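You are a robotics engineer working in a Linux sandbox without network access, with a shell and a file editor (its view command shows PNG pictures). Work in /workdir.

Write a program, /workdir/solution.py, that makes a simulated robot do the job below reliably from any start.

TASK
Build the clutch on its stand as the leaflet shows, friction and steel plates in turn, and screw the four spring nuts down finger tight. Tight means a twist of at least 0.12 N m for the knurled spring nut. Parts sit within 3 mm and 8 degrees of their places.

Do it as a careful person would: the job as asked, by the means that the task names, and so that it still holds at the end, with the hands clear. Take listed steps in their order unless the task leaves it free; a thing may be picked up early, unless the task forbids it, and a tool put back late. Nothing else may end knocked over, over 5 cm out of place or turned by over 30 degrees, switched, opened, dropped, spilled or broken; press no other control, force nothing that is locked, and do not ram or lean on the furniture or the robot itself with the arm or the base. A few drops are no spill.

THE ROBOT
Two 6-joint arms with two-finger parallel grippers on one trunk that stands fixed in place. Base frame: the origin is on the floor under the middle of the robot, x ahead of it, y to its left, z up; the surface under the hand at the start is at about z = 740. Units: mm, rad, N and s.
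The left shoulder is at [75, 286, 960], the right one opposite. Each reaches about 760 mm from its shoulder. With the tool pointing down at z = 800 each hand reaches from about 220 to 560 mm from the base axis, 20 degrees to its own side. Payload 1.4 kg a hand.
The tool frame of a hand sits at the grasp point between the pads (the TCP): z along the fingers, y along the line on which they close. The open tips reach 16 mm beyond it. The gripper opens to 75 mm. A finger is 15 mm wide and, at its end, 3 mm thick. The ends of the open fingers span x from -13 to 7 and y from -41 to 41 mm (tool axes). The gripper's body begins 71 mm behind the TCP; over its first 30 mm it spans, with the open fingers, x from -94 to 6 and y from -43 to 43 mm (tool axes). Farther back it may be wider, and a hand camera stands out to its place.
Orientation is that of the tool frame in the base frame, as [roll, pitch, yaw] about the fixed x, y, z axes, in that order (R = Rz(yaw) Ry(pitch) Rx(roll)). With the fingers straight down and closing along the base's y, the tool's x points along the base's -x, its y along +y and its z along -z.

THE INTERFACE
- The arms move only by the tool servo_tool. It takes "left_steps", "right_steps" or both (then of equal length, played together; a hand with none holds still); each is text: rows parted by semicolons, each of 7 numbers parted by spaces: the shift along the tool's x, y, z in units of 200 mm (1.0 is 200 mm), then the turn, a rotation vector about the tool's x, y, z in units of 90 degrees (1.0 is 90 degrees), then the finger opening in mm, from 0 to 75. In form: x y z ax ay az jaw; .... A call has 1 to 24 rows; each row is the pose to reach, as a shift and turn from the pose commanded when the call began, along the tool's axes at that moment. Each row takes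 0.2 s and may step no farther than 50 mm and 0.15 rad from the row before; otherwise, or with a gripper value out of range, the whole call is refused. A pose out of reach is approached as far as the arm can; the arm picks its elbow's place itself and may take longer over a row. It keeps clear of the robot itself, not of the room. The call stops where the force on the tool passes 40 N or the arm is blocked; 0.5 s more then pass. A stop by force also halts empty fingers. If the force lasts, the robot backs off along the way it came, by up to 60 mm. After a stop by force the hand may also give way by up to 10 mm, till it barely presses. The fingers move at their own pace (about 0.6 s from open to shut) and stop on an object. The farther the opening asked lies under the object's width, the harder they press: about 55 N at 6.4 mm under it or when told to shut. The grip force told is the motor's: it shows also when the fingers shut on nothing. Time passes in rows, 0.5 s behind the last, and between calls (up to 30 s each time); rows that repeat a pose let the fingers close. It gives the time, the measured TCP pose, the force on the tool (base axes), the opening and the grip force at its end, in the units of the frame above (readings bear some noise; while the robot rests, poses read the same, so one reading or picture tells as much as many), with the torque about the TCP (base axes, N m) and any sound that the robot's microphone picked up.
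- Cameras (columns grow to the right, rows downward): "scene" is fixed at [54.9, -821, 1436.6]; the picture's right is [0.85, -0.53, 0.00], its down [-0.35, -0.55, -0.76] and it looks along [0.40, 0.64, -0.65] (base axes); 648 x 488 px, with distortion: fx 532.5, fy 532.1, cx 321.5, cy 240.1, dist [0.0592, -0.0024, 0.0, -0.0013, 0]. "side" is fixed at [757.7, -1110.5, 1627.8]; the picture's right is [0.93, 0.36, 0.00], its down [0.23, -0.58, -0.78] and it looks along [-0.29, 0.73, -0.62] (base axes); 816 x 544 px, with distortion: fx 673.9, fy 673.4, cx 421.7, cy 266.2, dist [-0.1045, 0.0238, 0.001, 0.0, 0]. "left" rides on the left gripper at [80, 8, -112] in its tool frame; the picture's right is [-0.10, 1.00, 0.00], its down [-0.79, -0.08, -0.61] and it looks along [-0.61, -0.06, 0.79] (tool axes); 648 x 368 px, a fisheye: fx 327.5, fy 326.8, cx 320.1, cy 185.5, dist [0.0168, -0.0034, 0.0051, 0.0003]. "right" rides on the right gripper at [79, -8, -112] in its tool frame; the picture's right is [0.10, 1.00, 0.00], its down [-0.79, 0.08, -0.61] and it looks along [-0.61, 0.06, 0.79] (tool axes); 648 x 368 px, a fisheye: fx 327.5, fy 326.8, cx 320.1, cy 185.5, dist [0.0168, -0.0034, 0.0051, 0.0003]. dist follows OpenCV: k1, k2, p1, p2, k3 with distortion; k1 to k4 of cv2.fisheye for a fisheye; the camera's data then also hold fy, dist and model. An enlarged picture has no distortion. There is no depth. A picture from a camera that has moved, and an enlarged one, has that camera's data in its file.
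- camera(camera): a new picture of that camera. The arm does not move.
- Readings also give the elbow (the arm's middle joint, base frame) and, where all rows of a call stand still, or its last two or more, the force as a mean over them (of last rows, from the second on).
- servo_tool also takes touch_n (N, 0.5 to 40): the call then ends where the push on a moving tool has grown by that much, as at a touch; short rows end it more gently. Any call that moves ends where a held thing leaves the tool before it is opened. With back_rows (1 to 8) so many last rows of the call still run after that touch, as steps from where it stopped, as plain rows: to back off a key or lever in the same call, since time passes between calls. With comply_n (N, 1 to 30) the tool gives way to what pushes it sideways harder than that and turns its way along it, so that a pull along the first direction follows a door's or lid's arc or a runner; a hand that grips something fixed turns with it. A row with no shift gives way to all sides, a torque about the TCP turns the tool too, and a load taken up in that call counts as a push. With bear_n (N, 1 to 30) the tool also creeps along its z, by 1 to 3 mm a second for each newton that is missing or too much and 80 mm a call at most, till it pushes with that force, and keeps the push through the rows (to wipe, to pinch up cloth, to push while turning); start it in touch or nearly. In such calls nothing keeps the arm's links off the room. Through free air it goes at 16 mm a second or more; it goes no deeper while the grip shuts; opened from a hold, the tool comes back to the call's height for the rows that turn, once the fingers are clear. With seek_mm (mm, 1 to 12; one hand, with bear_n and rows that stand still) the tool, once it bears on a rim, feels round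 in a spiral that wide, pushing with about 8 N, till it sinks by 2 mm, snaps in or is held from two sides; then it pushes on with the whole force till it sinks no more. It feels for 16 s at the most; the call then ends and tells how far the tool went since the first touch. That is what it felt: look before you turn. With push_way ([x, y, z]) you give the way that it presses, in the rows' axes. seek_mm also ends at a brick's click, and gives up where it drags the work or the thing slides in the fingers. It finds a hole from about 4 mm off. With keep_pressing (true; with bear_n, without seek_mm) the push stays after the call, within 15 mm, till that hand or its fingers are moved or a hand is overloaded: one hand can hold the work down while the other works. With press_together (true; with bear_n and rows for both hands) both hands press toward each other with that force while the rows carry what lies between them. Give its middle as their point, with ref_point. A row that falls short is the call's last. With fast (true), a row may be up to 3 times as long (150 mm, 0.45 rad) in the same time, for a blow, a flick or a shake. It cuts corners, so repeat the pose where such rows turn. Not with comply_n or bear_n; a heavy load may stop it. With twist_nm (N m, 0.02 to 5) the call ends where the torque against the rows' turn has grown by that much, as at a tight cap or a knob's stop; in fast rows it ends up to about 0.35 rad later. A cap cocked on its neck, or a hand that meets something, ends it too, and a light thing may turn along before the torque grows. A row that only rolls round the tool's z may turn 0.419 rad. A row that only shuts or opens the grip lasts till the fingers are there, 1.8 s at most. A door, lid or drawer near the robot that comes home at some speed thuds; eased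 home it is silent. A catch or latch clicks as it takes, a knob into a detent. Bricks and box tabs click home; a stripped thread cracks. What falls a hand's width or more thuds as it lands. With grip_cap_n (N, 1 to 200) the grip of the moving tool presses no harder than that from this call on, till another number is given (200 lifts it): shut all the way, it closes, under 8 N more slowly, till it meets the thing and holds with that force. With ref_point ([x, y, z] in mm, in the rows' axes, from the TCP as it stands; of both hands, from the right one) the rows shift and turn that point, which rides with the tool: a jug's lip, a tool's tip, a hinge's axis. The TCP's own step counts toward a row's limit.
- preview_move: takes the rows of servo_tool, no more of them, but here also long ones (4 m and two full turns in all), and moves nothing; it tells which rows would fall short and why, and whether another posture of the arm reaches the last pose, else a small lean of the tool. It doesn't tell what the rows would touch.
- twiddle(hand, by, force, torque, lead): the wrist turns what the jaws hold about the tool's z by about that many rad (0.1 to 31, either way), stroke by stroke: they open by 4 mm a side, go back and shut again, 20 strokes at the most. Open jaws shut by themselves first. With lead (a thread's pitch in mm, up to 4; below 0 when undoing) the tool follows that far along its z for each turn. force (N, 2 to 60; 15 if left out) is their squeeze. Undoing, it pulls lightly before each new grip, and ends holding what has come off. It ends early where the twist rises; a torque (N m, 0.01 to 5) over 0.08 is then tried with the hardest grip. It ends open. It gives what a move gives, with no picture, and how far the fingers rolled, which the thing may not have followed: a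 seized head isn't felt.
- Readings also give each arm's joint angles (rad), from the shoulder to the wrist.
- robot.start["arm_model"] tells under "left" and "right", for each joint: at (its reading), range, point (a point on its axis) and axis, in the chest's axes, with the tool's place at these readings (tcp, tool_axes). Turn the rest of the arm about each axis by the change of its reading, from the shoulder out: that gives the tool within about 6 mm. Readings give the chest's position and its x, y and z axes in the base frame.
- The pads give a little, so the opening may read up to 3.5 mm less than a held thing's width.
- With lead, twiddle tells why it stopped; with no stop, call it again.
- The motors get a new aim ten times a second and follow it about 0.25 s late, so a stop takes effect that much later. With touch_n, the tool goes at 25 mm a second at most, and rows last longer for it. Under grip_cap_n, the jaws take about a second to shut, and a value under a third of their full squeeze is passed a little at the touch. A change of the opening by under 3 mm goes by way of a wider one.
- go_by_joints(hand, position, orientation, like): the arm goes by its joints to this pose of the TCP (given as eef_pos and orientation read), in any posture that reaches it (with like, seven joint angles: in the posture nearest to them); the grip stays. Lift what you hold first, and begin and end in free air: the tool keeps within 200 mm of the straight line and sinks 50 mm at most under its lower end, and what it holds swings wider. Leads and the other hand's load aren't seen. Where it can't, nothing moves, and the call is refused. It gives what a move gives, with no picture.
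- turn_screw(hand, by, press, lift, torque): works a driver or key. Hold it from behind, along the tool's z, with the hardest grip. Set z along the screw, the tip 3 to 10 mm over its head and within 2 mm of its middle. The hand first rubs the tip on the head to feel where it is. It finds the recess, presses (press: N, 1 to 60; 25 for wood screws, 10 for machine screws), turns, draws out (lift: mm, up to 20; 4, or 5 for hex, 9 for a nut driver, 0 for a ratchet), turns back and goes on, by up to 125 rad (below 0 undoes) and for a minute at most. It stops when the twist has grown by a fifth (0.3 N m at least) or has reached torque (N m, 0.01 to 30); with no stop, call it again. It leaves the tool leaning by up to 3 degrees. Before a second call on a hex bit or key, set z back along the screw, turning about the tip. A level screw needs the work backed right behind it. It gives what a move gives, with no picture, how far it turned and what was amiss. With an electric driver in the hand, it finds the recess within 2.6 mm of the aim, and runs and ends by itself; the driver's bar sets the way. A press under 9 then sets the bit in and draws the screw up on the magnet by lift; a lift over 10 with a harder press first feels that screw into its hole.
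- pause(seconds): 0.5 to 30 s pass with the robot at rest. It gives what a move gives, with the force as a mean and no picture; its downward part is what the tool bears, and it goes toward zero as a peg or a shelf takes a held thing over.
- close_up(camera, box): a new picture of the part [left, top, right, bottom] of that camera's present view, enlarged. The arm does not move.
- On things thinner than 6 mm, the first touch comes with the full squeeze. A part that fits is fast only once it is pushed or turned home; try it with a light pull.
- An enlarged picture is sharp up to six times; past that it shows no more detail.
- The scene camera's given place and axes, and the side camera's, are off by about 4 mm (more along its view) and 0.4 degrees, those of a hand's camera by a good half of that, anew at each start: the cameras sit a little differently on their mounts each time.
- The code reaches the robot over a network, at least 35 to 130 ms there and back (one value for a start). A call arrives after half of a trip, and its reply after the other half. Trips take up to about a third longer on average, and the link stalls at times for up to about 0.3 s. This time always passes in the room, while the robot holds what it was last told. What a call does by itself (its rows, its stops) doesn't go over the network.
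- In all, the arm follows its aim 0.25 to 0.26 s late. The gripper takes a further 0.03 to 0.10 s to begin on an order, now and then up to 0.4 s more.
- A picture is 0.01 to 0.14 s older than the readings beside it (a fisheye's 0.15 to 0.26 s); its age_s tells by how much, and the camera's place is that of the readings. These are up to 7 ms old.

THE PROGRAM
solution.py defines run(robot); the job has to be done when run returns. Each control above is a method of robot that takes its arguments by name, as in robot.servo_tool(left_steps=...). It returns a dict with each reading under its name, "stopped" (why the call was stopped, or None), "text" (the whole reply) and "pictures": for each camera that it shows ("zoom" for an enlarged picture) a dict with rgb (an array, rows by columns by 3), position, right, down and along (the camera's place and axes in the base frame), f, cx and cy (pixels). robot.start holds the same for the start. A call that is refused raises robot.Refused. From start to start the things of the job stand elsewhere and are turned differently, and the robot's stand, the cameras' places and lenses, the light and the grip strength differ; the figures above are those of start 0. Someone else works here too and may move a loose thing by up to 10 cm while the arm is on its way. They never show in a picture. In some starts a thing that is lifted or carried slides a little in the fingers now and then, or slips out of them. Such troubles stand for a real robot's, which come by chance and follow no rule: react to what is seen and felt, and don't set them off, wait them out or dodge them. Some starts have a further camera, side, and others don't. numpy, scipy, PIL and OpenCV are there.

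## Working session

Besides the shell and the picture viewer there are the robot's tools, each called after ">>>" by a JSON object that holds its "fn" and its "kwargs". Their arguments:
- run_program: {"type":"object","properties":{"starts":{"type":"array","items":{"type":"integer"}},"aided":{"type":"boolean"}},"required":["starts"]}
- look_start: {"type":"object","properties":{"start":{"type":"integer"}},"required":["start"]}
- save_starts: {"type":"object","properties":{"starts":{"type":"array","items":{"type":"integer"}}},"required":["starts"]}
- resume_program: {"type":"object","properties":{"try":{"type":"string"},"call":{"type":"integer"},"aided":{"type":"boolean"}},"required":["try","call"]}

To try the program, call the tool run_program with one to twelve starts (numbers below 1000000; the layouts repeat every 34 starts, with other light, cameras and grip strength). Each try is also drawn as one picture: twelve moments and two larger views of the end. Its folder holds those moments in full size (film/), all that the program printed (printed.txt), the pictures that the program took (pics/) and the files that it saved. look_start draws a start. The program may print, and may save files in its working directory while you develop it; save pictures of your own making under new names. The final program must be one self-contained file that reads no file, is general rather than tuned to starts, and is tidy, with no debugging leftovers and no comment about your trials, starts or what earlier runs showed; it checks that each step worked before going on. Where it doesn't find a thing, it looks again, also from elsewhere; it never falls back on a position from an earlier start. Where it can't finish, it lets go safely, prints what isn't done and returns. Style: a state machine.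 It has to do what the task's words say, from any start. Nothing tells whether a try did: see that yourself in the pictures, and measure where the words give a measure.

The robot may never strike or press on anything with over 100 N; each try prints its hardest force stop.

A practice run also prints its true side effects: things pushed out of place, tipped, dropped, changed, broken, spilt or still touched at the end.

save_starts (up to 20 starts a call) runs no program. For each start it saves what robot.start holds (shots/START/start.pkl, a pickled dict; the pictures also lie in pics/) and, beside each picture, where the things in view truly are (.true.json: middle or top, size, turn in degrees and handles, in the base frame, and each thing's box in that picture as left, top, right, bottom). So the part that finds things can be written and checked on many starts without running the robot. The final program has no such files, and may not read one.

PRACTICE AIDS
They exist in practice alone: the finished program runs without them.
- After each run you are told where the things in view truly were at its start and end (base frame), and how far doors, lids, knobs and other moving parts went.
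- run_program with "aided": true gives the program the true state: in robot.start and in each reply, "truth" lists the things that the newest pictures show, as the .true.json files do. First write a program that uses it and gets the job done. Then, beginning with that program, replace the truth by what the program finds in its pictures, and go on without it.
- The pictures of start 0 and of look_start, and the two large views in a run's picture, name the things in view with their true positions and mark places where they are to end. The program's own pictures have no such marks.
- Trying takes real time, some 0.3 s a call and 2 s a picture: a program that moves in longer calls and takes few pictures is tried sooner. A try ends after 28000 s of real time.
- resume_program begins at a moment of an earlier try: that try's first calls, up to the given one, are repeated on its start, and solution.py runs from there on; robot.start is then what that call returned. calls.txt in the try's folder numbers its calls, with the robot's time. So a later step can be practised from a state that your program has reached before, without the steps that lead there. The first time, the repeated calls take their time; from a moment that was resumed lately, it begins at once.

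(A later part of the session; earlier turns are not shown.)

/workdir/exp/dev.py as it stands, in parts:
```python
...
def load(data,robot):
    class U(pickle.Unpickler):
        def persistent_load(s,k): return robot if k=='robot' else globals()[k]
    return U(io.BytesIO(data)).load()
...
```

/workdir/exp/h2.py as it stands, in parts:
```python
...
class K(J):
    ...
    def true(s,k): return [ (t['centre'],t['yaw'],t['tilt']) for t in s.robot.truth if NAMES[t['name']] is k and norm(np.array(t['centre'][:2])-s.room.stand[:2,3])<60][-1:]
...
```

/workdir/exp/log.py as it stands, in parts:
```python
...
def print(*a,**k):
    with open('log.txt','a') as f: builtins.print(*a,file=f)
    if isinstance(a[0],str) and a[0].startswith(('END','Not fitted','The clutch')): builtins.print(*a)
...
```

```bash
cd /workdir; cat exp/log.py exp/dev.py exp/L.py rs st lg sh.py; cat exp/n4.py; cat lib.py; ls exp runs | head -120
```

```text
# ----- development only: logging, snapshots, resuming -----
import json,glob
NAMES={'bronze bush':BUSH,'clutch basket':BASKET,'thrust washer':WASHER,'clutch hub':HUB,'friction plate':FRICTION_PLATE,'steel plate':STEEL_PLATE,'pressure plate':PRESSURE_PLATE,'release bearing':BEARING,'clutch spring':SPRING,'lifter pin':PIN,'knurled spring nut':NUT}
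import builtins
def print(*a,**k):
    with open('log.txt','a') as f: builtins.print(*a,file=f)
    if isinstance(a[0],str) and a[0].startswith(('END','Not fitted','The clutch')): builtins.print(*a)
class G: job=None; t0=time.time(); S=None; last=99; stop=None
def caller(skip=('home','see_clutch','held_at','w')):
    import sys
    f=sys._getframe(2); out=[]
    while f and len(out)<2:
        if f.f_code.co_name not in skip and not f.f_code.co_name.startswith('<'): out.append(f.f_code.co_name)
        f=f.f_back
    return '<'.join(out)
def true_of(kind,near,r=60):
    T=G.job.robot.truth
    if not T: return ''
    for t in T:
        if G.S is None and t['name']=='thrust washer': G.S=np.array([t['centre'][0]+187,t['centre'][1]-112,766.]); G.job.S=G.S
    if G.S is None: return ''
    c=[(np.array(t['centre'])-G.S,t) for t in T if NAMES.get(t['name']) is kind]
    c=sorted([x for x in c if norm(x[0]-near)<r],key=lambda x:norm(x[0]-near))[:1]
    return ' '.join('TRUE %s y%.0f t%.0f'%(p-EZ*kind.height/2,t['yaw'],t['tilt']) for p,t in c)
_look=Arm.look
def w(self,*a):
    v=_look(self,*a); j=G.job
    if j is not None:
        v.n=j.robot.n; p=j.robot.last['pictures']['zoom']
        cv2.imwrite('L%04d.jpg'%v.n,p['rgb'][...,::-1],[cv2.IMWRITE_JPEG_QUALITY,96,cv2.IMWRITE_JPEG_SAMPLING_FACTOR,cv2.IMWRITE_JPEG_SAMPLING_FACTOR_444])
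        pickle.dump(dict(f=v.f,cx=v.centre[0],cy=v.centre[1],eye=v.eye,tool=self.tool,frame=self.frame,opening=self.opening,who=caller(),side=self.side,
            held=j.held and (j.held.kind.name,j.hold),built=[(q.kind.name,q.T) for q in j.room.built],loose=[(q.kind.name,q.T,q.match) for q in j.room.loose],leaflet=j.room.leaflet,truth=j.robot.truth,args=a),open('L%04d.pk'%v.n,'wb'))
    return v
Arm.look=w
_register=register
def w(view,*a,**k):
    C,f=_register(view,*a,**k); j=G.job; s=''
    if j.held: T=C@j.arm.tool@j.hold; s='held %s %s'%(T[:3,3],true_of(j.held.kind,T[:3,3]))
    print('   L%d %s m=%.2f n=%d'%(view.n,caller(),f.match,f.count),step_to(pose(a[1]),f.T)/[1,1,1,DEG,DEG,DEG],s); return C,f
register=w
def wrapm(cls,name,after):
    old=getattr(cls,name)
    def w(self,*a,**k):
        before=dict(hold=getattr(self,'hold',None),T=[p.T for p in G.job.room.built]); r=old(self,*a,**k); after(self,r,before,*a,**k); return r
    setattr(cls,name,w)
def pp(p): return '%s%s t%.0f y%.0f m%.2f'%(p.kind.name.replace(' ','_'),p.middle.round(),tilt_of(p.T),yaw_of(p.T) if p.upright else p.heading,p.match)
wrapm(Fitter,'see_hold',lambda s,r,b:print('   L%d hold'%s.robot.n,step_to(s.arm.tool@b['hold'],s.held.T)/[1,1,1,DEG,DEG,DEG],'tilt %.1f open %.1f sq %.0f'%(tilt_of(s.held.T),s.arm.opening,s.arm.squeeze),true_of(s.held.kind,s.held.T[:3,3])))
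wrapm(Fitter,'see_site',lambda s,r,b,*a:s.room.fitted(BASKET) and print('   mate',*['%s %s %s'%(m.name[:6],show(p.T)[[0,1,5]],true_of(m,EZ*30)[5:]) for m in (BASKET,HUB,BEARING) for p in s.room.fitted(m)]))
_locate=locate
def w(view,*a,**k):
    f=_locate(view,*a,**k)
    if caller().startswith('home_on_part'): print('   L%d part m=%.2f n=%d'%(view.n,f.match,f.count),step_to(a[1],f.T)[:3])
    return f
locate=w
wrapm(Fitter,'has_slid',lambda s,r,b,v:r and print('   SLID'))
wrapm(Fitter,'line_up',lambda s,r,b,goal,*a:print('   lined up',goal[:3,3],step_to(goal,s.arm.tool@s.hold)/[1,1,1,DEG,DEG,DEG]))
wrapm(Arm,'lower',lambda s,r,b,T:print('   lower left',(s.tool-T)[:3,3],s.force))
wrapm(Arm,'sink',lambda s,r,b,h:print('   sink left %.1f'%r,s.force))
wrapm(Fitter,'stroke',lambda s,r,b,start,post,angle,jaw,*a,**k:print('   stroke jaw %.0f'%jaw,r,'yaw %.0f of %.0f..%.0f'%(hand_yaw(s.arm.tool),hand_yaw(start),hand_yaw(start)-angle),(s.arm.tool-nut_pose(post,hand_yaw(s.arm.tool),hand_tilt(start)))[:3,3],'open %.1f sq %.0f tz %.2f'%(s.arm.opening,s.arm.squeeze,s.arm.torque[2]),s.arm.force,[l for l in s.robot.last['text'].split('\n') if 'sound' in l] or ''))
wrapm(Job,'notice',lambda s,r,b,v:print('   L%d found'%v.n,'; '.join(pp(p) for p in r)))
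_let_go=Fitter.let_go
def w(s,gap):
    T=s.arm.tool@s.hold; print('   let go at',T[:3,3],'tilt %.0f'%tilt_of(T),s.arm.force); _let_go(s,gap)
Fitter.let_go=w
_find_placed=find_placed
def w(view,step,seat):
    f=_find_placed(view,step,seat); print('   L%d placed m=%.2f n=%d'%(view.n,f.match,f.count),step_to(seat,f.T)/[1,1,1,DEG,DEG,DEG],true_of(step.kind,f.T[:3,3]+EZ*step.kind.height/2,30)); return f
find_placed=w
def drive(j,state):
    G.job=j; G.S=getattr(j,'S',None)
    while state is not State.DONE:
        j.n=j.robot.n; j.state=state.name; dump(j,'s%04d_%s.pkl'%(j.n,state.name))
        if len(j.room.built)>=G.last or G.stop and G.stop(j,state): print('STOP'); break
        extra=''
        if state in(State.LOOK,State.PICK):
            p=j.plan; T=p.part.T@p.grasp.local; extra='%s %s r%.0f yaw %.0f tilt %.0f w%.0f%s %s'%(p.arm.side,pp(p.part),p.rating,hand_yaw(T),hand_tilt(T),p.grasp.width,' stage' if p.spot is not None else '',true_of(p.part.kind,p.part.middle,25))
        print('[%d] t%.0f w%.0f #%d %s'%(j.n,j.robot.t,time.time()-G.t0,len(j.room.built),state.name),extra,flush=True)
        was=state; state=j.advance(state)
        if was is State.SURVEY: print('   known','; '.join(pp(p) for p in j.room.loose),'leaflet',show(j.room.leaflet[0])[[0,1,5]],round(j.room.leaflet[1]))
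        if was is State.PREPARE: print('   calib',show(inv(j.room.trunk)),len(j.sightings),[a.offsets/DEG for a in j.arms])
    print('END built %d calls %d t %.0f wall %.0f cpu %.0f'%(len(j.room.built),j.robot.n,j.robot.t,time.time()-G.t0,time.process_time()))
def resume(robot,run,call):
    path=sorted(glob.glob('/workdir/runs/%03d_*/s%04d_*.pkl'%(run,call)),key=os.path.getmtime)[0] if isinstance(run,int) else sorted(glob.glob('/workdir/runs/%s/s%04d_*.pkl'%(run,call)),key=os.path.getmtime)[0]
    robot=Rec(robot,call); j=load(open(path,'rb').read(),robot); G.job=j; G.S=getattr(j,'S',None); return j,State[j.state]
def run(robot):
    robot=Rec(robot); G.t0=time.time(); drive(Job(robot),State.PREPARE)


import pickle,os,base64,zlib,io,time
np.set_printoptions(precision=1,suppress=True,linewidth=220)
class Rec:
    """logs calls; n counts them as calls.txt does"""
    def __init__(s,r,n=0): s.r=r; s.start=r.start; s.Refused=r.Refused; s.n=n; s.t=0; s.truth=r.start.get('truth'); s.log=[]
    def __getattr__(s,name):
        if name.startswith('__'): raise AttributeError
        def call(**kw):
            r=getattr(s.r,name)(**kw); s.n+=1; s.t=r.get('t',s.t); s.last=r
            if r.get('pictures') and r.get('truth'): s.truth=r['truth']
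            if r.get('stopped'): print('  [%d] stopped:'%s.n,r['stopped'])
            return r
        return call
def dump(job,name):
    rob=job.robot
    class P(pickle.Pickler):
        def persistent_id(s,o):
            if o is rob: return 'robot'
            if isinstance(o,(Kind,Shape)): return [k for k,v in globals().items() if v is o][0]
            if isinstance(o,type) and o.__name__ in globals() and o.__module__==Kind.__module__: return o.__name__
    b=io.BytesIO(); P(b,2).dump(job); open(name,'wb').write(b.getvalue())
def load(data,robot):
    class U(pickle.Unpickler):
        def persistent_load(s,k): return robot if k=='robot' else globals()[k]
    return U(io.BytesIO(data)).load()
def overlay(view,items,name):
    im=np.clip(view.rgb*1.2,0,255).astype(np.uint8)
    for body,T in items:
        P,px,n=view.outline(body,T)
        if not len(P): continue
        off,st=view.nearest_edges(px,n,2)
        for u,o,s in zip(px,off,st):
            x,y=np.round(u).astype(int); im[y:y+2,x:x+2]=(0,255,0) if s>0 and abs(o)<1.0 else (255,0,255)
    cv2.imwrite(name+'.jpg',im[...,::-1])
def show(T): return step_to(np.eye(4),T)/[1,1,1,DEG,DEG,DEG]
"""dev: load a saved look"""
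exec(open('/workdir/lib.py').read())
KINDS={k.name:k for k in (BUSH,BASKET,WASHER,HUB,FRICTION_PLATE,STEEL_PLATE,PRESSURE_PLATE,BEARING,SPRING,NUT,PIN)}
def load_look(run,n):
    f='/workdir/runs/%s/L%04d'%(run,n); d=pickle.load(open(f+'.pk','rb')); d['rgb']=cv2.imread(f+'.jpg')[...,::-1]
    v=View(d,d['eye'],[(sh,d['tool']@T) for sh,T in fingers(d['opening'])+alone(PALM)]+[(TRUNK,d['frame'])])
    room=Room(); room.leaflet=d['leaflet']; room.trunk=d['frame']
    room.built=[Part(KINDS[k],T) for k,T in d['built']]; room.loose=[Part(KINDS[k],T,m) for k,T,m in d['loose']]
    held=d['held'] and Part(KINDS[d['held'][0]],d['tool']@d['held'][1])
    return v,room,held,d
def looks(run,who=''):
    out=[]
    for f in sorted(glob.glob('/workdir/runs/%s/L*.pk'%run)):
        if who in pickle.load(open(f,'rb'))['who']: out.append(int(f[-7:-3]))
    return out
#!/bin/bash
# rs run call [troubles] [last]: build a program that resumes there
cat > exp/x.py <<P

def run(robot):
    j,s=resume(robot,'$1',$2); G.t0=time.time(); G.last=${4:-99}; G.stop=lambda j,s: j.troubles>${3:-99}
    drive(j,s)
P
python3 build.py exp/dev.py exp/log.py exp/x.py
#!/bin/bash
# st runs...: only the troubles and the ends
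for r in "$@"; do echo "== $r"; python3 - $r <<'P'
import sys,re
n='';out=[]
for l in open('/workdir/runs/%s/log.txt'%sys.argv[1]):
    if l.startswith('['): n=' '.join(l.split()[:1]+l.split()[3:4])
    if l.startswith('[') and 'STAGE' in l: out.append(n+' stage')
    elif 'stopped' in l and 'twist' not in l or 'SLID' in l or re.match('[A-Z]',l): out.append(n+' '+l.strip()[:110])
print('; '.join(out))
P
done
#!/bin/bash
# lg run from to [width]: log lines between calls, without the survey's
python3 - "$@" <<'P'
import sys,re
run=sys.argv[1]; a=int(sys.argv[2]) if len(sys.argv)>2 else 0; b=int(sys.argv[3]) if len(sys.argv)>3 else 99999; W=int(sys.argv[4]) if len(sys.argv)>4 else 170
n=0; survey=False
for l in open('/workdir/runs/%s/log.txt'%run):
    m=re.match(r'\s*\[(\d+)\]|\s*L(\d+)',l)
    if m: n=int(m.group(1) or m.group(2))
    if l.startswith('['): survey='SURVEY' in l
    elif survey and l.startswith('   '): continue
    if 'CHOOSE' in l: continue
    if a<=n<=b: print(re.sub(r' +',' ',l.rstrip()).replace('[ ','[')[:W])
P
import sys,cv2,numpy as np
run=sys.argv[1]; out=sys.argv[2]; ns=sys.argv[3:]
ims=[]
for n in ns:
    r=run
    if ':' in n: r,n=n.split(':')
    im=cv2.imread('/workdir/runs/%s/L%04d.jpg'%(r,int(n))); h,w=im.shape[:2]; s=500/max(h,w)
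    im=cv2.resize(im,None,fx=s,fy=s,interpolation=cv2.INTER_AREA); c=np.zeros((500,500,3),np.uint8); c[:im.shape[0],:im.shape[1]]=im
    cv2.putText(c,r[-2:]+':'+n,(5,20),0,0.7,(0,255,255),2); ims.append(c)
k=3 if len(ims)!=4 else 2
while len(ims)%k: ims.append(np.zeros((500,500,3),np.uint8))
cv2.imwrite('/workdir/v/%s.png'%out,np.vstack([np.hstack(ims[i:i+k]) for i in range(0,len(ims),k)]))
exec(open('/workdir/exp/L.py').read())
R=pickle.load(open('v/nuts2.pk','rb'))
last=None
for r,n,what,pick,step,T,m,z,A,ang,_ in R:
    lo,hi=(np.median(A[(z>=a)&(z<=b)]) for a,b in ((0.5,2),(9.75,11.25)))
    lo2,hi2=(np.mean(A[(z>=a)&(z<=b)]) for a,b in ((0.25,2),(9.75,11.5)))
    if (r,pick)!=last: print('\n',r[-2:],pick,'t%3.0f'%tilt_of(T),end=' ')
    last=r,pick
    print('%s%.0f:%+.1f/%+.1f'%(what[0],ang,np.log((hi+1)/(lo+1)),np.log((hi2+1)/(lo2+1))),end='  ')
"""dev: exec the source modules into one namespace, plus drawing helpers"""
import sys; sys.path.insert(0,"/workdir")
import glob as _g
for _f in sorted(_g.glob('/workdir/src/[a-z]_*.py')): exec(compile(open(_f).read(),_f,'exec'))
import pickle,sys,time,json,glob,os
from sheet import sheet
np.set_printoptions(precision=2,suppress=True,linewidth=200)
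def draw(view,items,up=1,gain=1.0):
    im=np.clip(view.rgb*gain,0,255).astype(np.uint8)
    if up!=1: im=cv2.resize(im,None,fx=up,fy=up,interpolation=cv2.INTER_CUBIC)
    for body,T in items:
        P,px,n=view.outline(body,T)
        if not len(P): continue
        off,st=view.nearest_edges(px,n,2)
        for u,o,s in zip(px,off,st):
            x,y=np.round((u+0.5)*up-0.5).astype(int); im[y:y+2,x:x+2]=(0,255,0) if s>0 and abs(o)<1.0 else (255,0,255)
    return im
def show(T): return step_to(np.eye(4),T)/[1,1,1,DEG,DEG,DEG]
def tile(ims,name,k=4,size=360,labels=None):
    out=[]
    for i,im in enumerate(ims):
        s=size/max(im.shape[:2]); im=cv2.resize(np.ascontiguousarray(im),None,fx=s,fy=s,interpolation=cv2.INTER_AREA); c=np.zeros((size,size,3),np.uint8); c[:im.shape[0],:im.shape[1]]=im[:size,:size]
        if labels: cv2.putText(c,labels[i],(4,14),0,0.45,(255,255,0),1)
        out.append(c)
    while len(out)%k: out.append(np.zeros((size,size,3),np.uint8))
    cv2.imwrite('/workdir/v/%s.png'%name,np.vstack([np.hstack(out[i:i+k]) for i in range(0,len(out),k)])[...,::-1])
def crop(v,im,T,kind,m=1.5):
    c=v.project(Part(kind,T).middle)[0].astype(int); h=int(m*v.scale(T[:3,3])*max(kind.radius,kind.height/2+2))
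    p=np.pad(im,((h,h),(h,h),(0,0))); return p[c[1]:c[1]+2*h,c[0]:c[0]+2*h]
exp:
005_start0.pkl
005_start19.pkl
L.py
a1.py
a2.py
a3.py
a4.py
a5.py
a6.py
a7.py
a8.py
a9.py
b1.py
b2.pkl
b2.py
b3.py
b4.py
b5.pkl
b5.py
b6.py
b7.py
b8.py
c1.py
c2.py
c3.py
c4.py
c5.py
c6.py
c7.py
c8.py
c9.py
core0.py
dev.py
g1.py
g2.py
g3.py
h1.py
h2.py
h3.py
h4.py
k1.py
kd.py
lay.py
log.py
m1.py
m2.py
mock2.py
n1.py
n2.py
n3.py
n4.py
p1.py
p2.py
q1.py
s1.py
s2.py
shapes0.py
t1.py
t2.py
v1.py
v10.py
v2.py
v3.py
v4.py
v5.py
v6.py
v7.py
v8.py
v9.py
vis0.py
x.py

runs:
003_start0
004_start0
005_start0
005_start19
006_start0
007_start1
007_start19
007_start2
008_start1
008_start19
008_start2
009_start0
009_start5
010_start5
011_start5
012_start0
013_start0
014_start0
014_start5
015_start0
016_start0
017_start0
018_start0
019_start0
020_start0
021_start0
022_start0
023_start0
024_start0
025_start0
026_start0
027_start0
028_start0
029_start0
030_start7
031_start13
031_start17
031_start2
031_start20
031_start23
031_start29
031_start3
031_start31
031_start4
031_start5
031_start8
```

```bash
cd /workdir; cat exp/lay.py; ls shots | head -50; python3 - <<'P'
import json,glob
for s in sorted(glob.glob('shots/*'),key=lambda x:int(x.split('/')[1])):
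    f=glob.glob(s+'/pics/*scene*.true.json')
    if not f: print(s,'none'); continue
    d=json.load(open(f[0]))
    if s.endswith('/0'): print(json.dumps(d)[:900])
    T=d if isinstance(d,list) else d.get('things')
    print(s, ' '.join('%s:t%.0f'%(t['name'].split()[-1],t.get('tilt',0)) for t in T if t['name'] in('knurled spring nut','lifter pin') ))
P
cat exp/n3.py; cat exp/n1.py
```

```text
import json,glob,sys,numpy as np
for n in range(34):
    T={}
    for f in glob.glob(f'/workdir/shots/{n}/pics/*.true.json'):
        j=json.load(open(f)); j=j if isinstance(j,list) else j['things']
        for t in j: T[(t['name'],tuple(t['centre']))]=t
    T=list(T.values()); w=[t for t in T if t['name']=='thrust washer'][0]['centre']; S=np.array([w[0]+187,w[1]-112,766.])
    out=[]
    for t in T:
        c=np.array(t['centre'])
        if t['tilt']>8 or c[0]<235 or c[0]>660: out.append('%s(%.0f,%.0f|%.0f,%.0f t%.0f)'%(t['name'].split()[-1],*(c-S)[:2],*c[:2],t['tilt']))
    print(n,S[:2].astype(int),'nuts',sum('nut' in t['name'] for t in T),' '.join(out))
0
1
10
11
12
13
14
15
16
17
18
19
2
20
21
22
23
24
25
26
27
28
29
3
30
31
32
33
4
5
6
7
8
9
{"time_s": 0.0, "things": [{"name": "bronze bush", "centre": [540.0, -20.0, 759.0], "size": [24.0, 24.0, 18.0], "yaw": -179.0, "tilt": 0, "foot_top_z": [750.0, 768.0], "box": [308, 189, 319, 202]}, {"name": "clutch basket", "centre": [357.0, 105.0, 764.0], "size": [117.0, 117.0, 29.0], "yaw": -90.0, "tilt": 0, "foot_top_z": [750.0, 779.0], "box": [184, 171, 239, 212]}, {"name": "thrust washer", "centre": [313.0, 2.0, 758.0], "size": [32.0, 32.0, 2.0], "yaw": -90.0, "tilt": 0, "foot_top_z": [757.0, 759.0], "box": [203, 220, 220, 230]}, {"name": "clutch hub", "centre": [295.0, -331.0, 776.0], "size": [100.0, 100.0, 53.0], "yaw": 158.0, "tilt":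 0, "foot_top_z": [750.0, 803.0], "box": [253, 310, 315, 370]}, {"name": "friction plate", "centre": [513.0, 105.0, 758.0], "size": [110.0, 110.0, 3.0], "yaw": -90.0, "tilt": 0, "foot_top_z": [757.0, 760.0], "box": [252, 159, 299, 187]}, {"name": "ste
shots/0 pin:t0
shots/1 pin:t0
shots/2 pin:t76
shots/3 pin:t0
shots/4 pin:t0
shots/5 pin:t0
shots/6 pin:t0
shots/7 pin:t0
shots/8 pin:t0
shots/9 pin:t0
shots/10 pin:t0
shots/11 pin:t0
shots/12 pin:t0
shots/13 pin:t0
shots/14 pin:t0
shots/15 pin:t0
shots/16 pin:t0
shots/17 pin:t0
shots/18 pin:t0
shots/19 pin:t0
shots/20 pin:t0
shots/21 pin:t0
shots/22 pin:t0
shots/23 pin:t0
shots/24 pin:t0
shots/25 pin:t0
shots/26 pin:t0
shots/27 pin:t0
shots/28 pin:t0
shots/29 pin:t180
shots/30 pin:t0
shots/31 pin:t0
shots/32 pin:t0
shots/33 pin:t0
exec(open('/workdir/exp/L.py').read())
D=pickle.load(open('v/nuts.pk','rb'))
def amps(v,T,N=24):
    e=carry(inv(T),v.eye[:3,3]); d=np.arange(-52,53,1.5); a=np.arctan2(e[1],e[0])+d*DEG; z=np.arange(-1,13,0.25)
    P=np.stack(np.broadcast_arrays(7.9*np.cos(a),7.9*np.sin(a),z[:,None]),-1).reshape(-1,3)
    U=v.sample(v.tone,v.project(carry(T,P)).reshape(len(z),-1,2))
    w=np.hanning(len(a)-1)*np.exp(1j*N*a[1:])
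    return z,norm(np.abs(np.einsum('zac,a->zc',np.diff(U,axis=1),w)),axis=1), np.degrees(np.arccos(abs(unit(e)[2])))
R=[]
for r,n,what,pick,step,T,m in D:
    v,room,held,d=load_look(r,n)
    z,A,ang=amps(v,T); R.append((r,n,what,pick,step,T,m,z,A,ang,[amps(v,T,N)[1][8:-8].mean() for N in (16,18,20,22,24,26,28,30)]))
pickle.dump(R,open('v/nuts2.pk','wb'))
print(np.mean([x[-1] for x in R],0))
for name,f in (('up',lambda x:x[0][-2:] in ('51','54','41','63')),('down',lambda x:x[0][-2:]=='35' and 1110<x[1]<1800 or x[0][-2:]=='49' and x[1]>890)):
    print(name); print(np.c_[z,np.percentile([x[8] for x in R if f(x)],(10,50,90),axis=0).T][::2].T.round(1))
exec(open('/workdir/exp/L.py').read())
import re
rows=[]
for run in sorted(glob.glob('/workdir/runs/039_*')):
    r=run.split('/')[-1]; kind=None
    for l in open(run+'/log.txt'):
        m=re.match(r'\[(\d+)\].* #(\d+) PICK \w+ (\w+)\[(.*?)\] t(\d+)',l)
        if m: kind=m.group(3); pick=int(m.group(1)); step=int(m.group(2)); mid=np.array(m.group(4).split(),float)
        m=re.match(r'   L(\d+) (part|hold)',l)
        if m and kind=='spring_nut': rows.append((r,int(m.group(1)),m.group(2),pick,step,mid))
print(len(rows))
out=[]
for r,n,what,pick,step,mid in rows:
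    v,room,held,d=load_look(r,n)
    p=held or min([p for p in room.loose if p.kind is NUT],key=lambda p:norm(p.middle-mid))
    if not held: v.neighbours=room.fixture
    f=locate(v,NUT.detail,p.T,p.doubt(6,3,2,4),10,(0,),0.5)
    out.append((r,n,what,pick,step,f.T,f.match))
pickle.dump(out,open('/workdir/v/nuts.pk','wb'))
```

```bash
cd /workdir; ./st 039_start34 039_start35 039_start36 039_start38 039_start41 039_start42 039_start43 039_start49 039_start51 039_start54 039_start63 039_start67 2>&1 | cut -c1-1800
```

```text
== 039_start34
[141] #3 Choose: no hub is seen within reach; [569] #15 [606] stopped: stopped in row 14 (right hand): the torque grew by the amount asked; the commanded pose is now ; [569] #15 stroke jaw 0 stopped in row 14 (right hand): the torque grew by the amount asked; the commanded pose is now th; [612] #16 [622] stopped: stopped in row 1 (right hand): the force on the tool passed its limit at 41 N (the readings are; [612] #16 Pick: stopped in row 1 (right hand): the force on the tool passed its limit at 41 N (the readings are from aft; [622] #16 [623] stopped: stopped in row 3 (right hand): the held thing left the tool; the commanded pose is now the meas; [622] #16 Recover: stopped in row 3 (right hand): the held thing left the tool; the commanded pose is now the measured o; [653] #16 [693] stopped: stopped in row 8 (right hand): the torque grew by the amount asked; the commanded pose is now t; [653] #16 stroke jaw 0 stopped in row 8 (right hand): the torque grew by the amount asked; the commanded pose is now the; [710] #17 stage; [750] #17 [791] stopped: stopped in row 5 (right hand): the torque grew by the amount asked; the commanded pose is now t; [750] #17 stroke jaw 0 stopped in row 5 (right hand): the torque grew by the amount asked;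 the commanded pose is now the; [810] #18 stage; [831] #18 stage; [841] #18 Pick: the spring nut is not where it was; [848] #18 [861] stopped: stopped in row 8 (left hand): the held thing left the tool; the commanded pose is now the measu; [848] #18 Pick: stopped in row 8 (left hand): the held thing left the tool; the commanded pose is now the measured one; [868] #18 Pick: the spring nut is not where it was; [875] #18 Pick: the spring nut is not where it was; [881] #18 Pick: the spring nut is not where it was; [888] #18 Pick: the spring nut is
== 039_start35
[90] #1 SLID; [90] #1 Fit: the basket does not go in; [185] #1 stage; [284] #3 Choose: no hub is seen within reach; [584] #10 Pick: the release bearing is not where it was; [847] #15 Check: the clutch is not to be seen; [852] #15 [911] stopped: stopped in row 16 (right hand): the torque grew by the amount asked; the commanded pose is now ; [852] #15 stroke jaw 0 stopped in row 16 (right hand): the torque grew by the amount asked; the commanded pose is now th; [964] #16 [1013] stopped: stopped in row 3 (right hand): the torque grew by the amount asked; the commanded pose is now ; [964] #16 stroke jaw 0 stopped in row 3 (right hand): the torque grew by the amount asked; the commanded pose is now the; [1060] #17 [1105] stopped: stopped in row 4 (right hand): the torque grew by the amount asked; the commanded pose is now ; [1060] #17 stroke jaw 0 stopped in row 4 (right hand): the torque grew by the amount asked; the commanded pose is now the; [1111] #18 Pick: the spring nut is not where it was; [1132] #18 stage; [1156] #18 Fit: the spring nut does not go in; [1243] #18 stage; [1270] #18 Fit: the spring nut does not go in; [1400] #18 stage; [1424] #18 Fit: the spring nut does not go in; [1552] #18 stage; [1576] #18 Fit: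 the spring nut does not go in; [1703] #18 stage; [1857] #18 Screw: the fingers missed the nut; [1890] #18 Check: the spring nut is not seated; [1896] #18 Pick: the spring nut is not where it was; [1899] #18 Pick: the spring nut is not where it was; [1902] #18 Pick: the spring nut is not where it was; [1905] #18 Not fitted: spring nut, lifter pin.; [1905] #18 END built 18 calls 1906 t 3314 wall 7241 cpu 289
== 039_start36

== 039_start38
[59] #0 stage; [602] #15 [640] stopped: stopped in row 3 (right hand): the torque grew by the amount asked; the commanded pose is now t; [602] #15 stroke jaw 0 stopped in row 3 (right hand): the torque grew by the amount asked; the commanded pose is now the; [676] #16 [714] stopped: stopped in row 6 (right hand): the torque grew by the amount asked; the commanded pose is now t; [676] #16 stroke jaw 0 stopped in row 6 (right hand): the torque grew by the amount asked; the commanded pose is now the; [732] #17 stage; [785] #17 [823] stopped: stopped in row 7 (right hand): the torque grew by the amount asked; the commanded pose is now t; [785] #17 stroke jaw 0 stopped in row 7 (right hand): the torque grew by the amount asked; the commanded pose is now the; [840] #18 stage; [862] #18 stage; [902] #18 [943] stopped: stopped in row 5 (right hand): the torque grew by the amount asked; the commanded pose is now t; [902] #18 stroke jaw 0 stopped in row 5 (right hand): the torque grew by the amount asked; the commanded pose is now the; [994] #20 The clutch is built and its four nuts are tight.; [994] #20 END built 20 calls 995 t 1796 wall 4176 cpu 179
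== 039_start41
[100] #1 stage; [180] #3 Choose: no hub is seen within reach; [312] #7 [323] stopped: stopped in row 1 (right hand): the held thing left the tool; the commanded pose is now the meas; [312] #7 Pick: stopped in row 1 (right hand): the held thing left the tool; the commanded pose is now the measured one; [358] #8 Pick: a pose is out of reach; [374] #8 stage; [387] #8 [398] stopped: stopped in row 2 (right hand): the held thing left the tool; the commanded pose is now the meas; [387] #8 Pick: stopped in row 2 (right hand): the held thing left the tool; the commanded pose is now the measured one; [637] #14 Pick: the spring has moved; [645] #14 Pick: the spring has moved; [656] #14 Pick: the spring has moved; [680] #14 stage; [763] #15 [808] stopped: stopped in row 6 (right hand): the torque grew by the amount asked; the commanded pose is now t; [763] #15 stroke jaw 0 stopped in row 6 (right hand): the torque grew by the amount asked; the commanded pose is now the; [846] #16 [887] stopped: stopped in row 8 (right hand): the torque grew by the amount asked; the commanded pose is now t; [846] #16 stroke jaw 0 stopped in row 8 (right hand): the torque grew by the amount asked; the commanded pose is now the; [906] #17 Fit: a pose is out of reach; [911] #17 stage; [953] #17 [1009] stopped: stopped in row 7 (right hand): the held thing left the tool; the commanded pose is now the mea; [953] #17 stroke jaw 14 stopped in row 7 (right hand): the held thing left the tool; the commanded pose is now the measu; [953] #17 Screw: the hand met something while it turned the nut; [1013] #17 [1023] stopped: stopped in row 7 (right hand): the held thing left the tool; the commanded pose is now the mea; [1013] #17 stroke jaw 14 stopped in row 7 (right hand): the held thing left the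 tool; the comm
== 039_start42
[58] #0 stage; [336] #8 stage; [358] #8 stage; [381] #8 stage; [404] #8 stage; [427] #8 stage; [638] #14 Pick: the spring is not where it was; [642] #14 Look: no clear way for the arm; [643] #14 Look: no clear way for the arm; [644] #14 Look: no clear way for the arm; [645] #14 Look: no clear way for the arm; [646] #14 Look: no clear way for the arm; [647] #14 Look: no clear way for the arm; [648] #14 Look: no clear way for the arm; [649] #14 Look: no clear way for the arm; [650] #14 Look: no clear way for the arm; [650] #14 Not fitted: spring, spring nut, spring nut, spring nut, spring nut, lifter pin.; [650] #14 END built 14 calls 652 t 1127 wall 2223 cpu 150
== 039_start43
[156] #3 [157] stopped: stopped in row 7 (right hand): the held thing left the tool; the commanded pose is now the meas; [156] #3 Fit: stopped in row 7 (right hand): the held thing left the tool; the commanded pose is now the measured one; [514] #14 stage; [525] #14 Pick: the spring has moved; [544] #14 stage; [566] #14 stage; [643] #15 [679] stopped: stopped in row 10 (right hand): the torque grew by the amount asked; the commanded pose is now ; [643] #15 stroke jaw 0 stopped in row 10 (right hand): the torque grew by the amount asked; the commanded pose is now th; [715] #16 [755] stopped: stopped in row 6 (right hand): the torque grew by the amount asked; the commanded pose is now t; [715] #16 stroke jaw 0 stopped in row 6 (right hand): the torque grew by the amount asked; the commanded pose is now the; [789] #17 [827] stopped: stopped in row 4 (right hand): the torque grew by the amount asked; the commanded pose is now t; [789] #17 stroke jaw 0 stopped in row 4 (right hand): the torque grew by the amount asked; the commanded pose is now the; [845] #18 stage; [845] #18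 [848] stopped: stopped in row 9 (right hand): the held thing left the tool; the commanded pose is now the meas; [845] #18 Stage: stopped in row 9 (right hand): the held thing left the tool; the commanded pose is now the measured one; [884] #18 [924] stopped: stopped in row 22 (right hand): the torque grew by the amount asked; the commanded pose is now ; [884] #18 stroke jaw 0 stopped in row 22 (right hand): the torque grew by the amount asked; the commanded pose is now th; [963] #20 The clutch is built and its four nuts are tight.; [963] #20 END built 20 calls 964 t 1846 wall 4214 cpu 231
== 039_start49
[414] #10 stage; [574] #14 stage; [599] #14 stage; [623] #14 stage; [700] #15 [739] stopped: stopped in row 18 (right hand): the torque grew by the amount asked; the commanded pose is now ; [700] #15 stroke jaw 0 stopped in row 18 (right hand): the torque grew by the amount asked; the commanded pose is now th; [772] #16 [811] stopped: stopped in row 14 (right hand): the torque grew by the amount asked; the commanded pose is now ; [772] #16 stroke jaw 0 stopped in row 14 (right hand): the torque grew by the amount asked; the commanded pose is now th; [849] #17 [887] stopped: stopped in row 11 (right hand): the torque grew by the amount asked; the commanded pose is now ; [849] #17 stroke jaw 0 stopped in row 11 (right hand): the torque grew by the amount asked; the commanded pose is now th; [1357] #18 Not fitted: spring nut, lifter pin.; [1357] #18 END built 18 calls 1359 t 2980 wall 7038 cpu 234
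== 039_start51
[59] #0 stage; [70] #0 Pick: the bush is not where it was; [413] #10 stage; [563] #14 stage; [638] #15 [676] stopped: stopped in row 8 (right hand): the torque grew by the amount asked; the commanded pose is now t; [638] #15 stroke jaw 0 stopped in row 8 (right hand): the torque grew by the amount asked; the commanded pose is now the; [717] #16 [757] stopped: stopped in row 7 (right hand): the torque grew by the amount asked; the commanded pose is now t; [717] #16 stroke jaw 0 stopped in row 7 (right hand): the torque grew by the amount asked; the commanded pose is now the; [823] #17 [871] stopped: stopped in row 8 (right hand): the torque grew by the amount asked; the commanded pose is now t; [823] #17 stroke jaw 0 stopped in row 8 (right hand): the torque grew by the amount asked; the commanded pose is now the; [934] #18 [977] stopped: stopped in row 6 (right hand): the torque grew by the amount asked; the commanded pose is now t; [934] #18 stroke jaw 0 stopped in row 6 (right hand): the torque grew by the amount asked; the commanded pose is now the; [1011] #20 The clutch is built and its four nuts are tight.; [1011] #20 END built 20 calls 1012 t 1889 wall 4417 cpu 202
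== 039_start54
[58] #0 stage; [118] #1 SLID; [378] #8 SLID; [391] #8 Check: the friction plate is not seated; [410] #8 SLID; [484] #10 Pick: the release bearing is not where it was; [506] #10 Pick: the release bearing is not where it was; [528] #10 Pick: the release bearing is not where it was; [550] #10 Pick: the release bearing is not where it was; [572] #10 Pick: the release bearing is not where it was; [592] #10 stage; [642] #11 stage; [665] #11 stage; [858] #15 [899] stopped: stopped in row 6 (right hand): the torque grew by the amount asked; the commanded pose is now t; [858] #15 stroke jaw 0 stopped in row 6 (right hand): the torque grew by the amount asked; the commanded pose is now the; [948] #16 [997] stopped: stopped in row 8 (right hand): the held thing left the tool; the commanded pose is now the meas; [948] #16 stroke jaw 14 stopped in row 8 (right hand): the held thing left the tool; the commanded pose is now the measu; [948] #16 Screw: the hand met something while it turned the nut; [1001] #16 [1015] stopped: stopped in row 4 (right hand): the torque grew by the amount asked; the commanded pose is now ; [1001] #16 stroke jaw 0 stopped in row 4 (right hand): the torque grew by the amount asked; the commanded pose is now the; [1034] #17 Fit: a pose is out of reach; [1039] #17 stage; [1099] #17 [1138] stopped: stopped in row 10 (right hand): the held thing left the tool; the commanded pose is now the me; [1099] #17 stroke jaw 14 stopped in row 10 (right hand): the held thing left the tool; the commanded pose is now the meas; [1099] #17 Screw: the hand met something while it turned the nut; [1142] #17 [1152] stopped: stopped in row 10 (right hand): the held thing left the tool; the commanded pose is now the me; [1142] #17 stroke jaw 14 stopped in row 10 (right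 hand): the h
== 039_start63
[45] #0 Choose: no bush is seen within reach; [378] #10 stage; [532] #14 stage; [543] #14 Pick: the spring has moved; [551] #14 Pick: the spring is not where it was; [572] #14 stage; [582] #14 Pick: the spring has moved; [604] #14 stage; [679] #15 [724] stopped: stopped in row 7 (right hand): the torque grew by the amount asked; the commanded pose is now t; [679] #15 stroke jaw 0 stopped in row 7 (right hand): the torque grew by the amount asked; the commanded pose is now the; [743] #16 stage; [782] #16 [832] stopped: stopped in row 8 (right hand): the held thing left the tool; the commanded pose is now the meas; [782] #16 stroke jaw 14 stopped in row 8 (right hand): the held thing left the tool; the commanded pose is now the measu; [782] #16 Screw: the hand met something while it turned the nut; [836] #16 [845] stopped: stopped in row 6 (right hand): the held thing left the tool; the commanded pose is now the meas; [836] #16 stroke jaw 14 stopped in row 6 (right hand): the held thing left the tool; the commanded pose is now the measu; [836] #16 Screw: the hand met something while it turned the nut; [849] #16 [864] stopped: stopped in row 4 (right hand): the torque grew by the amount asked; the commanded pose is now t; [849] #16 stroke jaw 0 stopped in row 4 (right hand): the torque grew by the amount asked; the commanded pose is now the; [882] #17 stage; [906] #17 Fit: a pose is out of reach; [911] #17 stage; [936] #17 stage; [961] #17 Fit: a pose is out of reach; [966] #17 stage; [1007] #17 [1048] stopped: stopped in row 4 (right hand): the torque grew by the amount asked; the commanded pose is now ; [1007] #17 stroke jaw 0 stopped in row 4 (right hand): the torque grew by the amount asked; the commanded pose is now the; [1087] #18 [1134] stopped: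 stopped in row 3 (ri
== 039_start67
[45] #0 Choose: no bush is seen within reach; [82] #0 Choose: no bush is seen within reach; [119] #0 Choose: no bush is seen within reach; [156] #0 Choose: no bush is seen within reach; [193] #0 Choose: no bush is seen within reach; [193] #0 Not fitted: bush, basket, thrust washer, hub, friction plate, steel plate, friction plate, steel plate, fricti; [193] #0 END built 0 calls 194 t 318 wall 695 cpu 130
```

```bash
cd /workdir; python3 exp/lay.py; python3 exp/n4.py | cut -c1-220
```

```text
0 [ 500 -110] nuts 0 
1 [600 -60] nuts 0 
2 [500 -60] nuts 0 pin(146,-18|646,-78 t76)
3 [ 500 -160] nuts 0 bearing(-229,-348|271,-508 t43)
4 [ 500 -110] nuts 0 bush(-236,-109|264,-219 t34)
5 [ 450 -160] nuts 0 bearing(-228,-267|222,-427 t45) spring(-240,217|210,57 t0) spring(-244,-176|206,-336 t90)
6 [ 550 -110] nuts 0 
7 [ 600 -160] nuts 0 spring(-247,85|353,-75 t90) pin(86,-180|686,-340 t0)
8 [ 450 -160] nuts 0 bush(114,283|564,123 t90) spring(-243,-123|207,-283 t0)
9 [ 550 -210] nuts 0 spring(-252,-47|298,-257 t90)
10 [ 600 -160] nuts 0 bearing(86,103|686,-57 t0)
11 [500 -60] nuts 0 
12 [ 550 -160] nuts 0 
13 [500 -60] nuts 0 bush(-249,279|251,219 t90)
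14 [ 500 -160] nuts 0 
15 [ 550 -210] nuts 0 bearing(-234,-81|316,-291 t28)
16 [550 -10] nuts 0 
17 [ 550 -110] nuts 0 bush(-236,-102|314,-212 t32) bearing(-228,-213|322,-323 t43) spring(118,-126|668,-236 t90)
18 [ 500 -160] nuts 0 spring(-243,142|257,-18 t90)
19 [ 500 -110] nuts 0 bush(111,63|611,-47 t90)
20 [ 600 -260] nuts 0 bush(-245,-83|355,-343 t90) bearing(-176,-450|424,-710 t27)
21 [ 500 -160] nuts 0 bush(110,198|610,38 t90)
22 [ 550 -160] nuts 0 
23 [ 450 -260] nuts 0 bush(-222,-148|228,-408 t0) spring(115,-124|565,-384 t90)
24 [ 550 -110] nuts 0 
25 [550 -60] nuts 0 
26 [550 -60] nuts 0 
27 [ 500 -260] nuts 0 
28 [ 500 -160] nuts 0 
29 [550 -60] nuts 0 bearing(-231,-338|319,-398 t35) spring(-249,-101|301,-161 t90) pin(-252,-163|298,-223 t180)
30 [ 550 -110] nuts 0 
31 [ 500 -160] nuts 0 bush(112,151|612,-9 t90)
32 [ 500 -210] nuts 0 spring(-253,161|247,-49 t90)
33 [ 450 -160] nuts 0 bush(-255,310|195,150 t0) spring(-237,74|213,-86 t0)

 34 539 t  1 p37:+1.4/+2.3  p41:+1.7/+2.3  h45:+1.5/+2.3  h45:+1.1/+1.7  
 34 612 t  1 p36:+1.6/+2.6  p42:+1.1/+2.6  
 34 626 t  0 p25:+0.5/+0.9  p30:+1.0/+1.2  h32:+0.9/+0.9  h32:+1.4/+1.4  
 34 699 t 90 p30:-2.2/-2.2  p20:-2.2/-2.4  h15:-2.2/-2.3  
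 34 720 t  1 p36:+1.1/+2.1  p42:+0.7/+1.9  h45:+1.5/+1.7  h45:+1.7/+1.0  
 34 798 t 90 p52:-1.7/-1.6  p45:-1.2/-1.3  h40:-2.8/-2.9  
 34 820 t 91 p29:+1.7/+2.7  p20:+2.7/+2.9  h15:+2.0/+2.2  
 34 841 t 29 p8:-1.2/-1.2  
 34 848 t  2 p62:-1.3/-1.3  p69:-1.6/-1.4  p73:-1.9/-1.7  
 34 868 t 30 p7:-1.6/-1.5  
 34 875 t 29 p10:-1.1/-1.1  
 34 881 t 25 p22:-0.9/-0.8  
 34 888 t 27 p10:-1.4/-1.4  
 34 895 t  1 p60:-1.6/-1.7  p65:-1.6/-1.2  h76:-1.9/-1.9  h76:-2.0/-2.1  
 34 1023 t  1 p59:-1.9/-1.6  p69:-2.1/-2.0  h73:-2.1/-1.9  h73:-2.2/-1.8  
 35 791 t  1 p49:+0.9/+1.1  p55:+1.7/+1.5  h60:+2.5/+2.3  h60:+1.7/+0.5  
 35 917 t  1 p48:+0.0/+1.5  p55:+1.1/+1.3  h60:+1.6/+1.6  h60:+2.0/+2.0  
 35 1019 t  1 p45:+0.5/+1.9  p56:+1.1/+1.3  p55:+0.7/+1.4  h60:+1.7/+1.7  h60:+2.2/+2.0  
 35 1111 t  4 p53:-1.6/-1.3  
 35 1117 t  2 p47:-2.0/-2.2  p55:-2.5/-2.2  p56:-2.0/-1.9  h59:-2.1/-2.0  
 35 1143 t  1 p61:-1.5/-1.6  p66:-1.7/-1.0  h74:-1.8/-1.9  h74:-1.4/-1.4  
 35 1255 t  1 p61:-1.9/-2.0  p65:-1.8/-0.9  p69:-1.8/-1.1  h74:-0.5/-0.4  h74:-0.7/-0.5  
 35 1411 t  1 p59:-2.0/-2.0  p66:-2.2/-1.4  h75:-1.3/-1.3  h75:-1.4/-1.3  
 35 1564 t  1 p61:-1.7/-1.8  p66:-2.2/-1.3  h74:-1.0/-0.8  h75:-1.5/-1.4  
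 35 1714 t  1 p60:-2.0/-2.0  p67:-1.9/-1.3  h75:-1.5/-1.7  h75:-1.7/-1.8  
 35 1896 t  1 p56:-0.6/-0.7  
 35 1899 t  2 p59:-0.4/-0.5  
 35 1902 t  0 p57:-0.6/-0.8  
 38 540 t  1 p37:+1.0/+1.9  p43:+0.5/+1.0  h46:+1.3/+2.0  h46:+1.1/+1.6  
 38 646 t  0 p49:-0.3/+1.5  p56:-0.1/+1.2  h60:+1.8/+2.0  h60:+1.2/+1.2  
 38 720 t 89 p29:-1.4/-1.3  p20:-1.6/-1.7  h14:-1.5/-1.5  
 38 742 t  0 p36:+1.3/+2.6  p42:+1.8/+2.6  h46:+2.3/+2.5  h46:+1.8/+1.4  
 38 829 t 90 p65:-2.5/-2.4  p60:-2.9/-2.5  h56:-2.0/-2.2  
 38 851 t 90 p29:-1.6/-1.8  p19:-1.2/-1.6  h13:-2.1/-1.9  
 38 872 t  0 p37:+0.7/+2.2  p43:+1.2/+2.4  h46:+1.7/+2.4  h46:+1.3/+1.7  
 41 731 t  0 p56:+1.1/+1.9  p55:+1.7/+2.0  h60:+2.1/+2.2  h60:+2.0/+1.1  
 41 814 t  1 p47:+0.7/+2.2  p55:+1.4/+2.3  h59:+2.1/+2.4  h60:+1.8/+0.8  
 41 893 t  2 p47:+1.0/+2.2  p55:+1.2/+1.7  h60:+1.5/+1.5  h60:+1.1/+0.8  
 41 921 t  1 p48:+0.8/+1.8  p54:+0.8/+1.5  h60:+1.4/+1.4  h60:+0.7/-0.4  
 41 1056 t  1 p48:+0.2/+0.7  p55:+0.3/+0.6  h60:+1.7/+1.8  h60:+2.4/+2.1  
 43 609 t  1 p40:+1.9/+2.5  p42:+1.2/+2.1  h46:+1.8/+2.2  h46:+2.0/+2.2  
 43 685 t  1 p37:+1.7/+2.4  p42:+1.8/+2.5  h46:+1.9/+2.4  h46:+2.1/+1.7  
 43 761 t  0 p36:+2.3/+2.8  p43:+1.6/+2.4  h45:+2.2/+2.5  h45:+1.9/+2.0  
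 43 833 t 42 p9:+0.5/+0.6  p18:+1.4/+1.3  h21:+1.3/+1.4  
 43 855 t  0 p37:+1.4/+2.7  p43:+1.3/+2.5  h46:+1.1/+2.0  h46:+1.2/+0.4  
 49 667 t  1 p36:+1.1/+1.8  p42:+1.4/+1.5  h46:+2.1/+2.3  h46:+2.2/+1.8  
 49 745 t  1 p37:+0.9/+1.9  p42:+0.8/+1.8  h46:+1.0/+1.4  h46:+1.1/+0.0  
 49 817 t  0 p36:+1.3/+2.3  p42:+0.4/+1.8  h45:+1.5/+2.0  h45:+1.6/+0.6  
 49 893 t  0 p57:-1.9/-1.8  p69:-2.2/-2.1  h74:-1.4/-1.5  h71:-0.4/-0.8  
 51 607 t  0 p37:+1.9/+2.7  p42:+2.0/+2.7  h46:+2.7/+2.9  h46:+2.3/+1.1  
 51 682 t  0 p36:+1.3/+2.8  p42:+0.9/+2.4  h45:+1.5/+2.6  h46:+1.9/+2.4  
 51 764 t  1 p59:+1.0/+2.0  p71:+0.8/+1.4  h74:+0.8/+0.9  h74:+0.7/+0.3  
 51 877 t  1 p59:+1.8/+1.9  p69:+1.7/+1.8  h74:+2.3/+2.1  h74:+1.9/+1.0  
 54 823 t  1 p47:+0.6/+2.1  p56:+0.4/+1.2  h59:+1.8/+2.0  h59:+2.2/+1.5  
 54 905 t  1 p46:+1.2/+2.1  p55:+0.9/+1.6  h59:+2.3/+2.0  h59:+2.0/+1.9  
 54 1021 t  1 p36:+0.8/+2.1  p42:+0.7/+2.1  h46:+1.4/+2.0  h46:+1.5/+0.5  
 54 1050 t  0 p36:+0.9/+2.0  p42:+0.4/+2.4  h46:+1.4/+2.1  h46:+1.2/+0.6  
 54 1174 t  1 p47:-0.0/+2.5  p55:+0.2/+1.6  h59:+1.5/+1.5  h59:+1.6/+1.2  
 63 650 t  0 p48:+0.6/+2.2  p55:+0.7/+2.0  h59:+1.1/+1.0  h59:+1.8/+0.6  
 63 730 t  1 p36:+0.2/+2.0  p42:+1.1/+2.4  h46:+1.9/+2.2  
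 63 754 t  0 p48:-0.4/+1.5  p56:+0.4/+1.3  h60:+1.6/+1.9  h60:+1.7/+2.1  
 63 870 t  1 p36:+0.4/+2.3  p42:+0.6/+2.1  h46:+1.7/+2.1  
 63 894 t  1 p36:+1.2/+2.1  p42:+1.5/+2.4  h46:+1.6/+2.1  h46:+1.5/+1.6  
 63 923 t  1 p36:+1.0/+2.4  p42:+1.0/+2.4  h45:+1.4/+2.2  
 63 947 t  0 p37:+1.2/+2.5  p43:+1.4/+2.4  h45:+1.6/+2.2  h45:+1.7/+0.8  
 63 978 t  1 p36:+0.0/+2.2  p42:+1.0/+2.2  h46:+1.8/+2.5  h46:+1.5/+1.0  
 63 1054 t  0 p59:+1.4/+1.5  p68:+1.5/+1.5  h74:+2.2/+2.0  h74:+1.0/-0.1  
```

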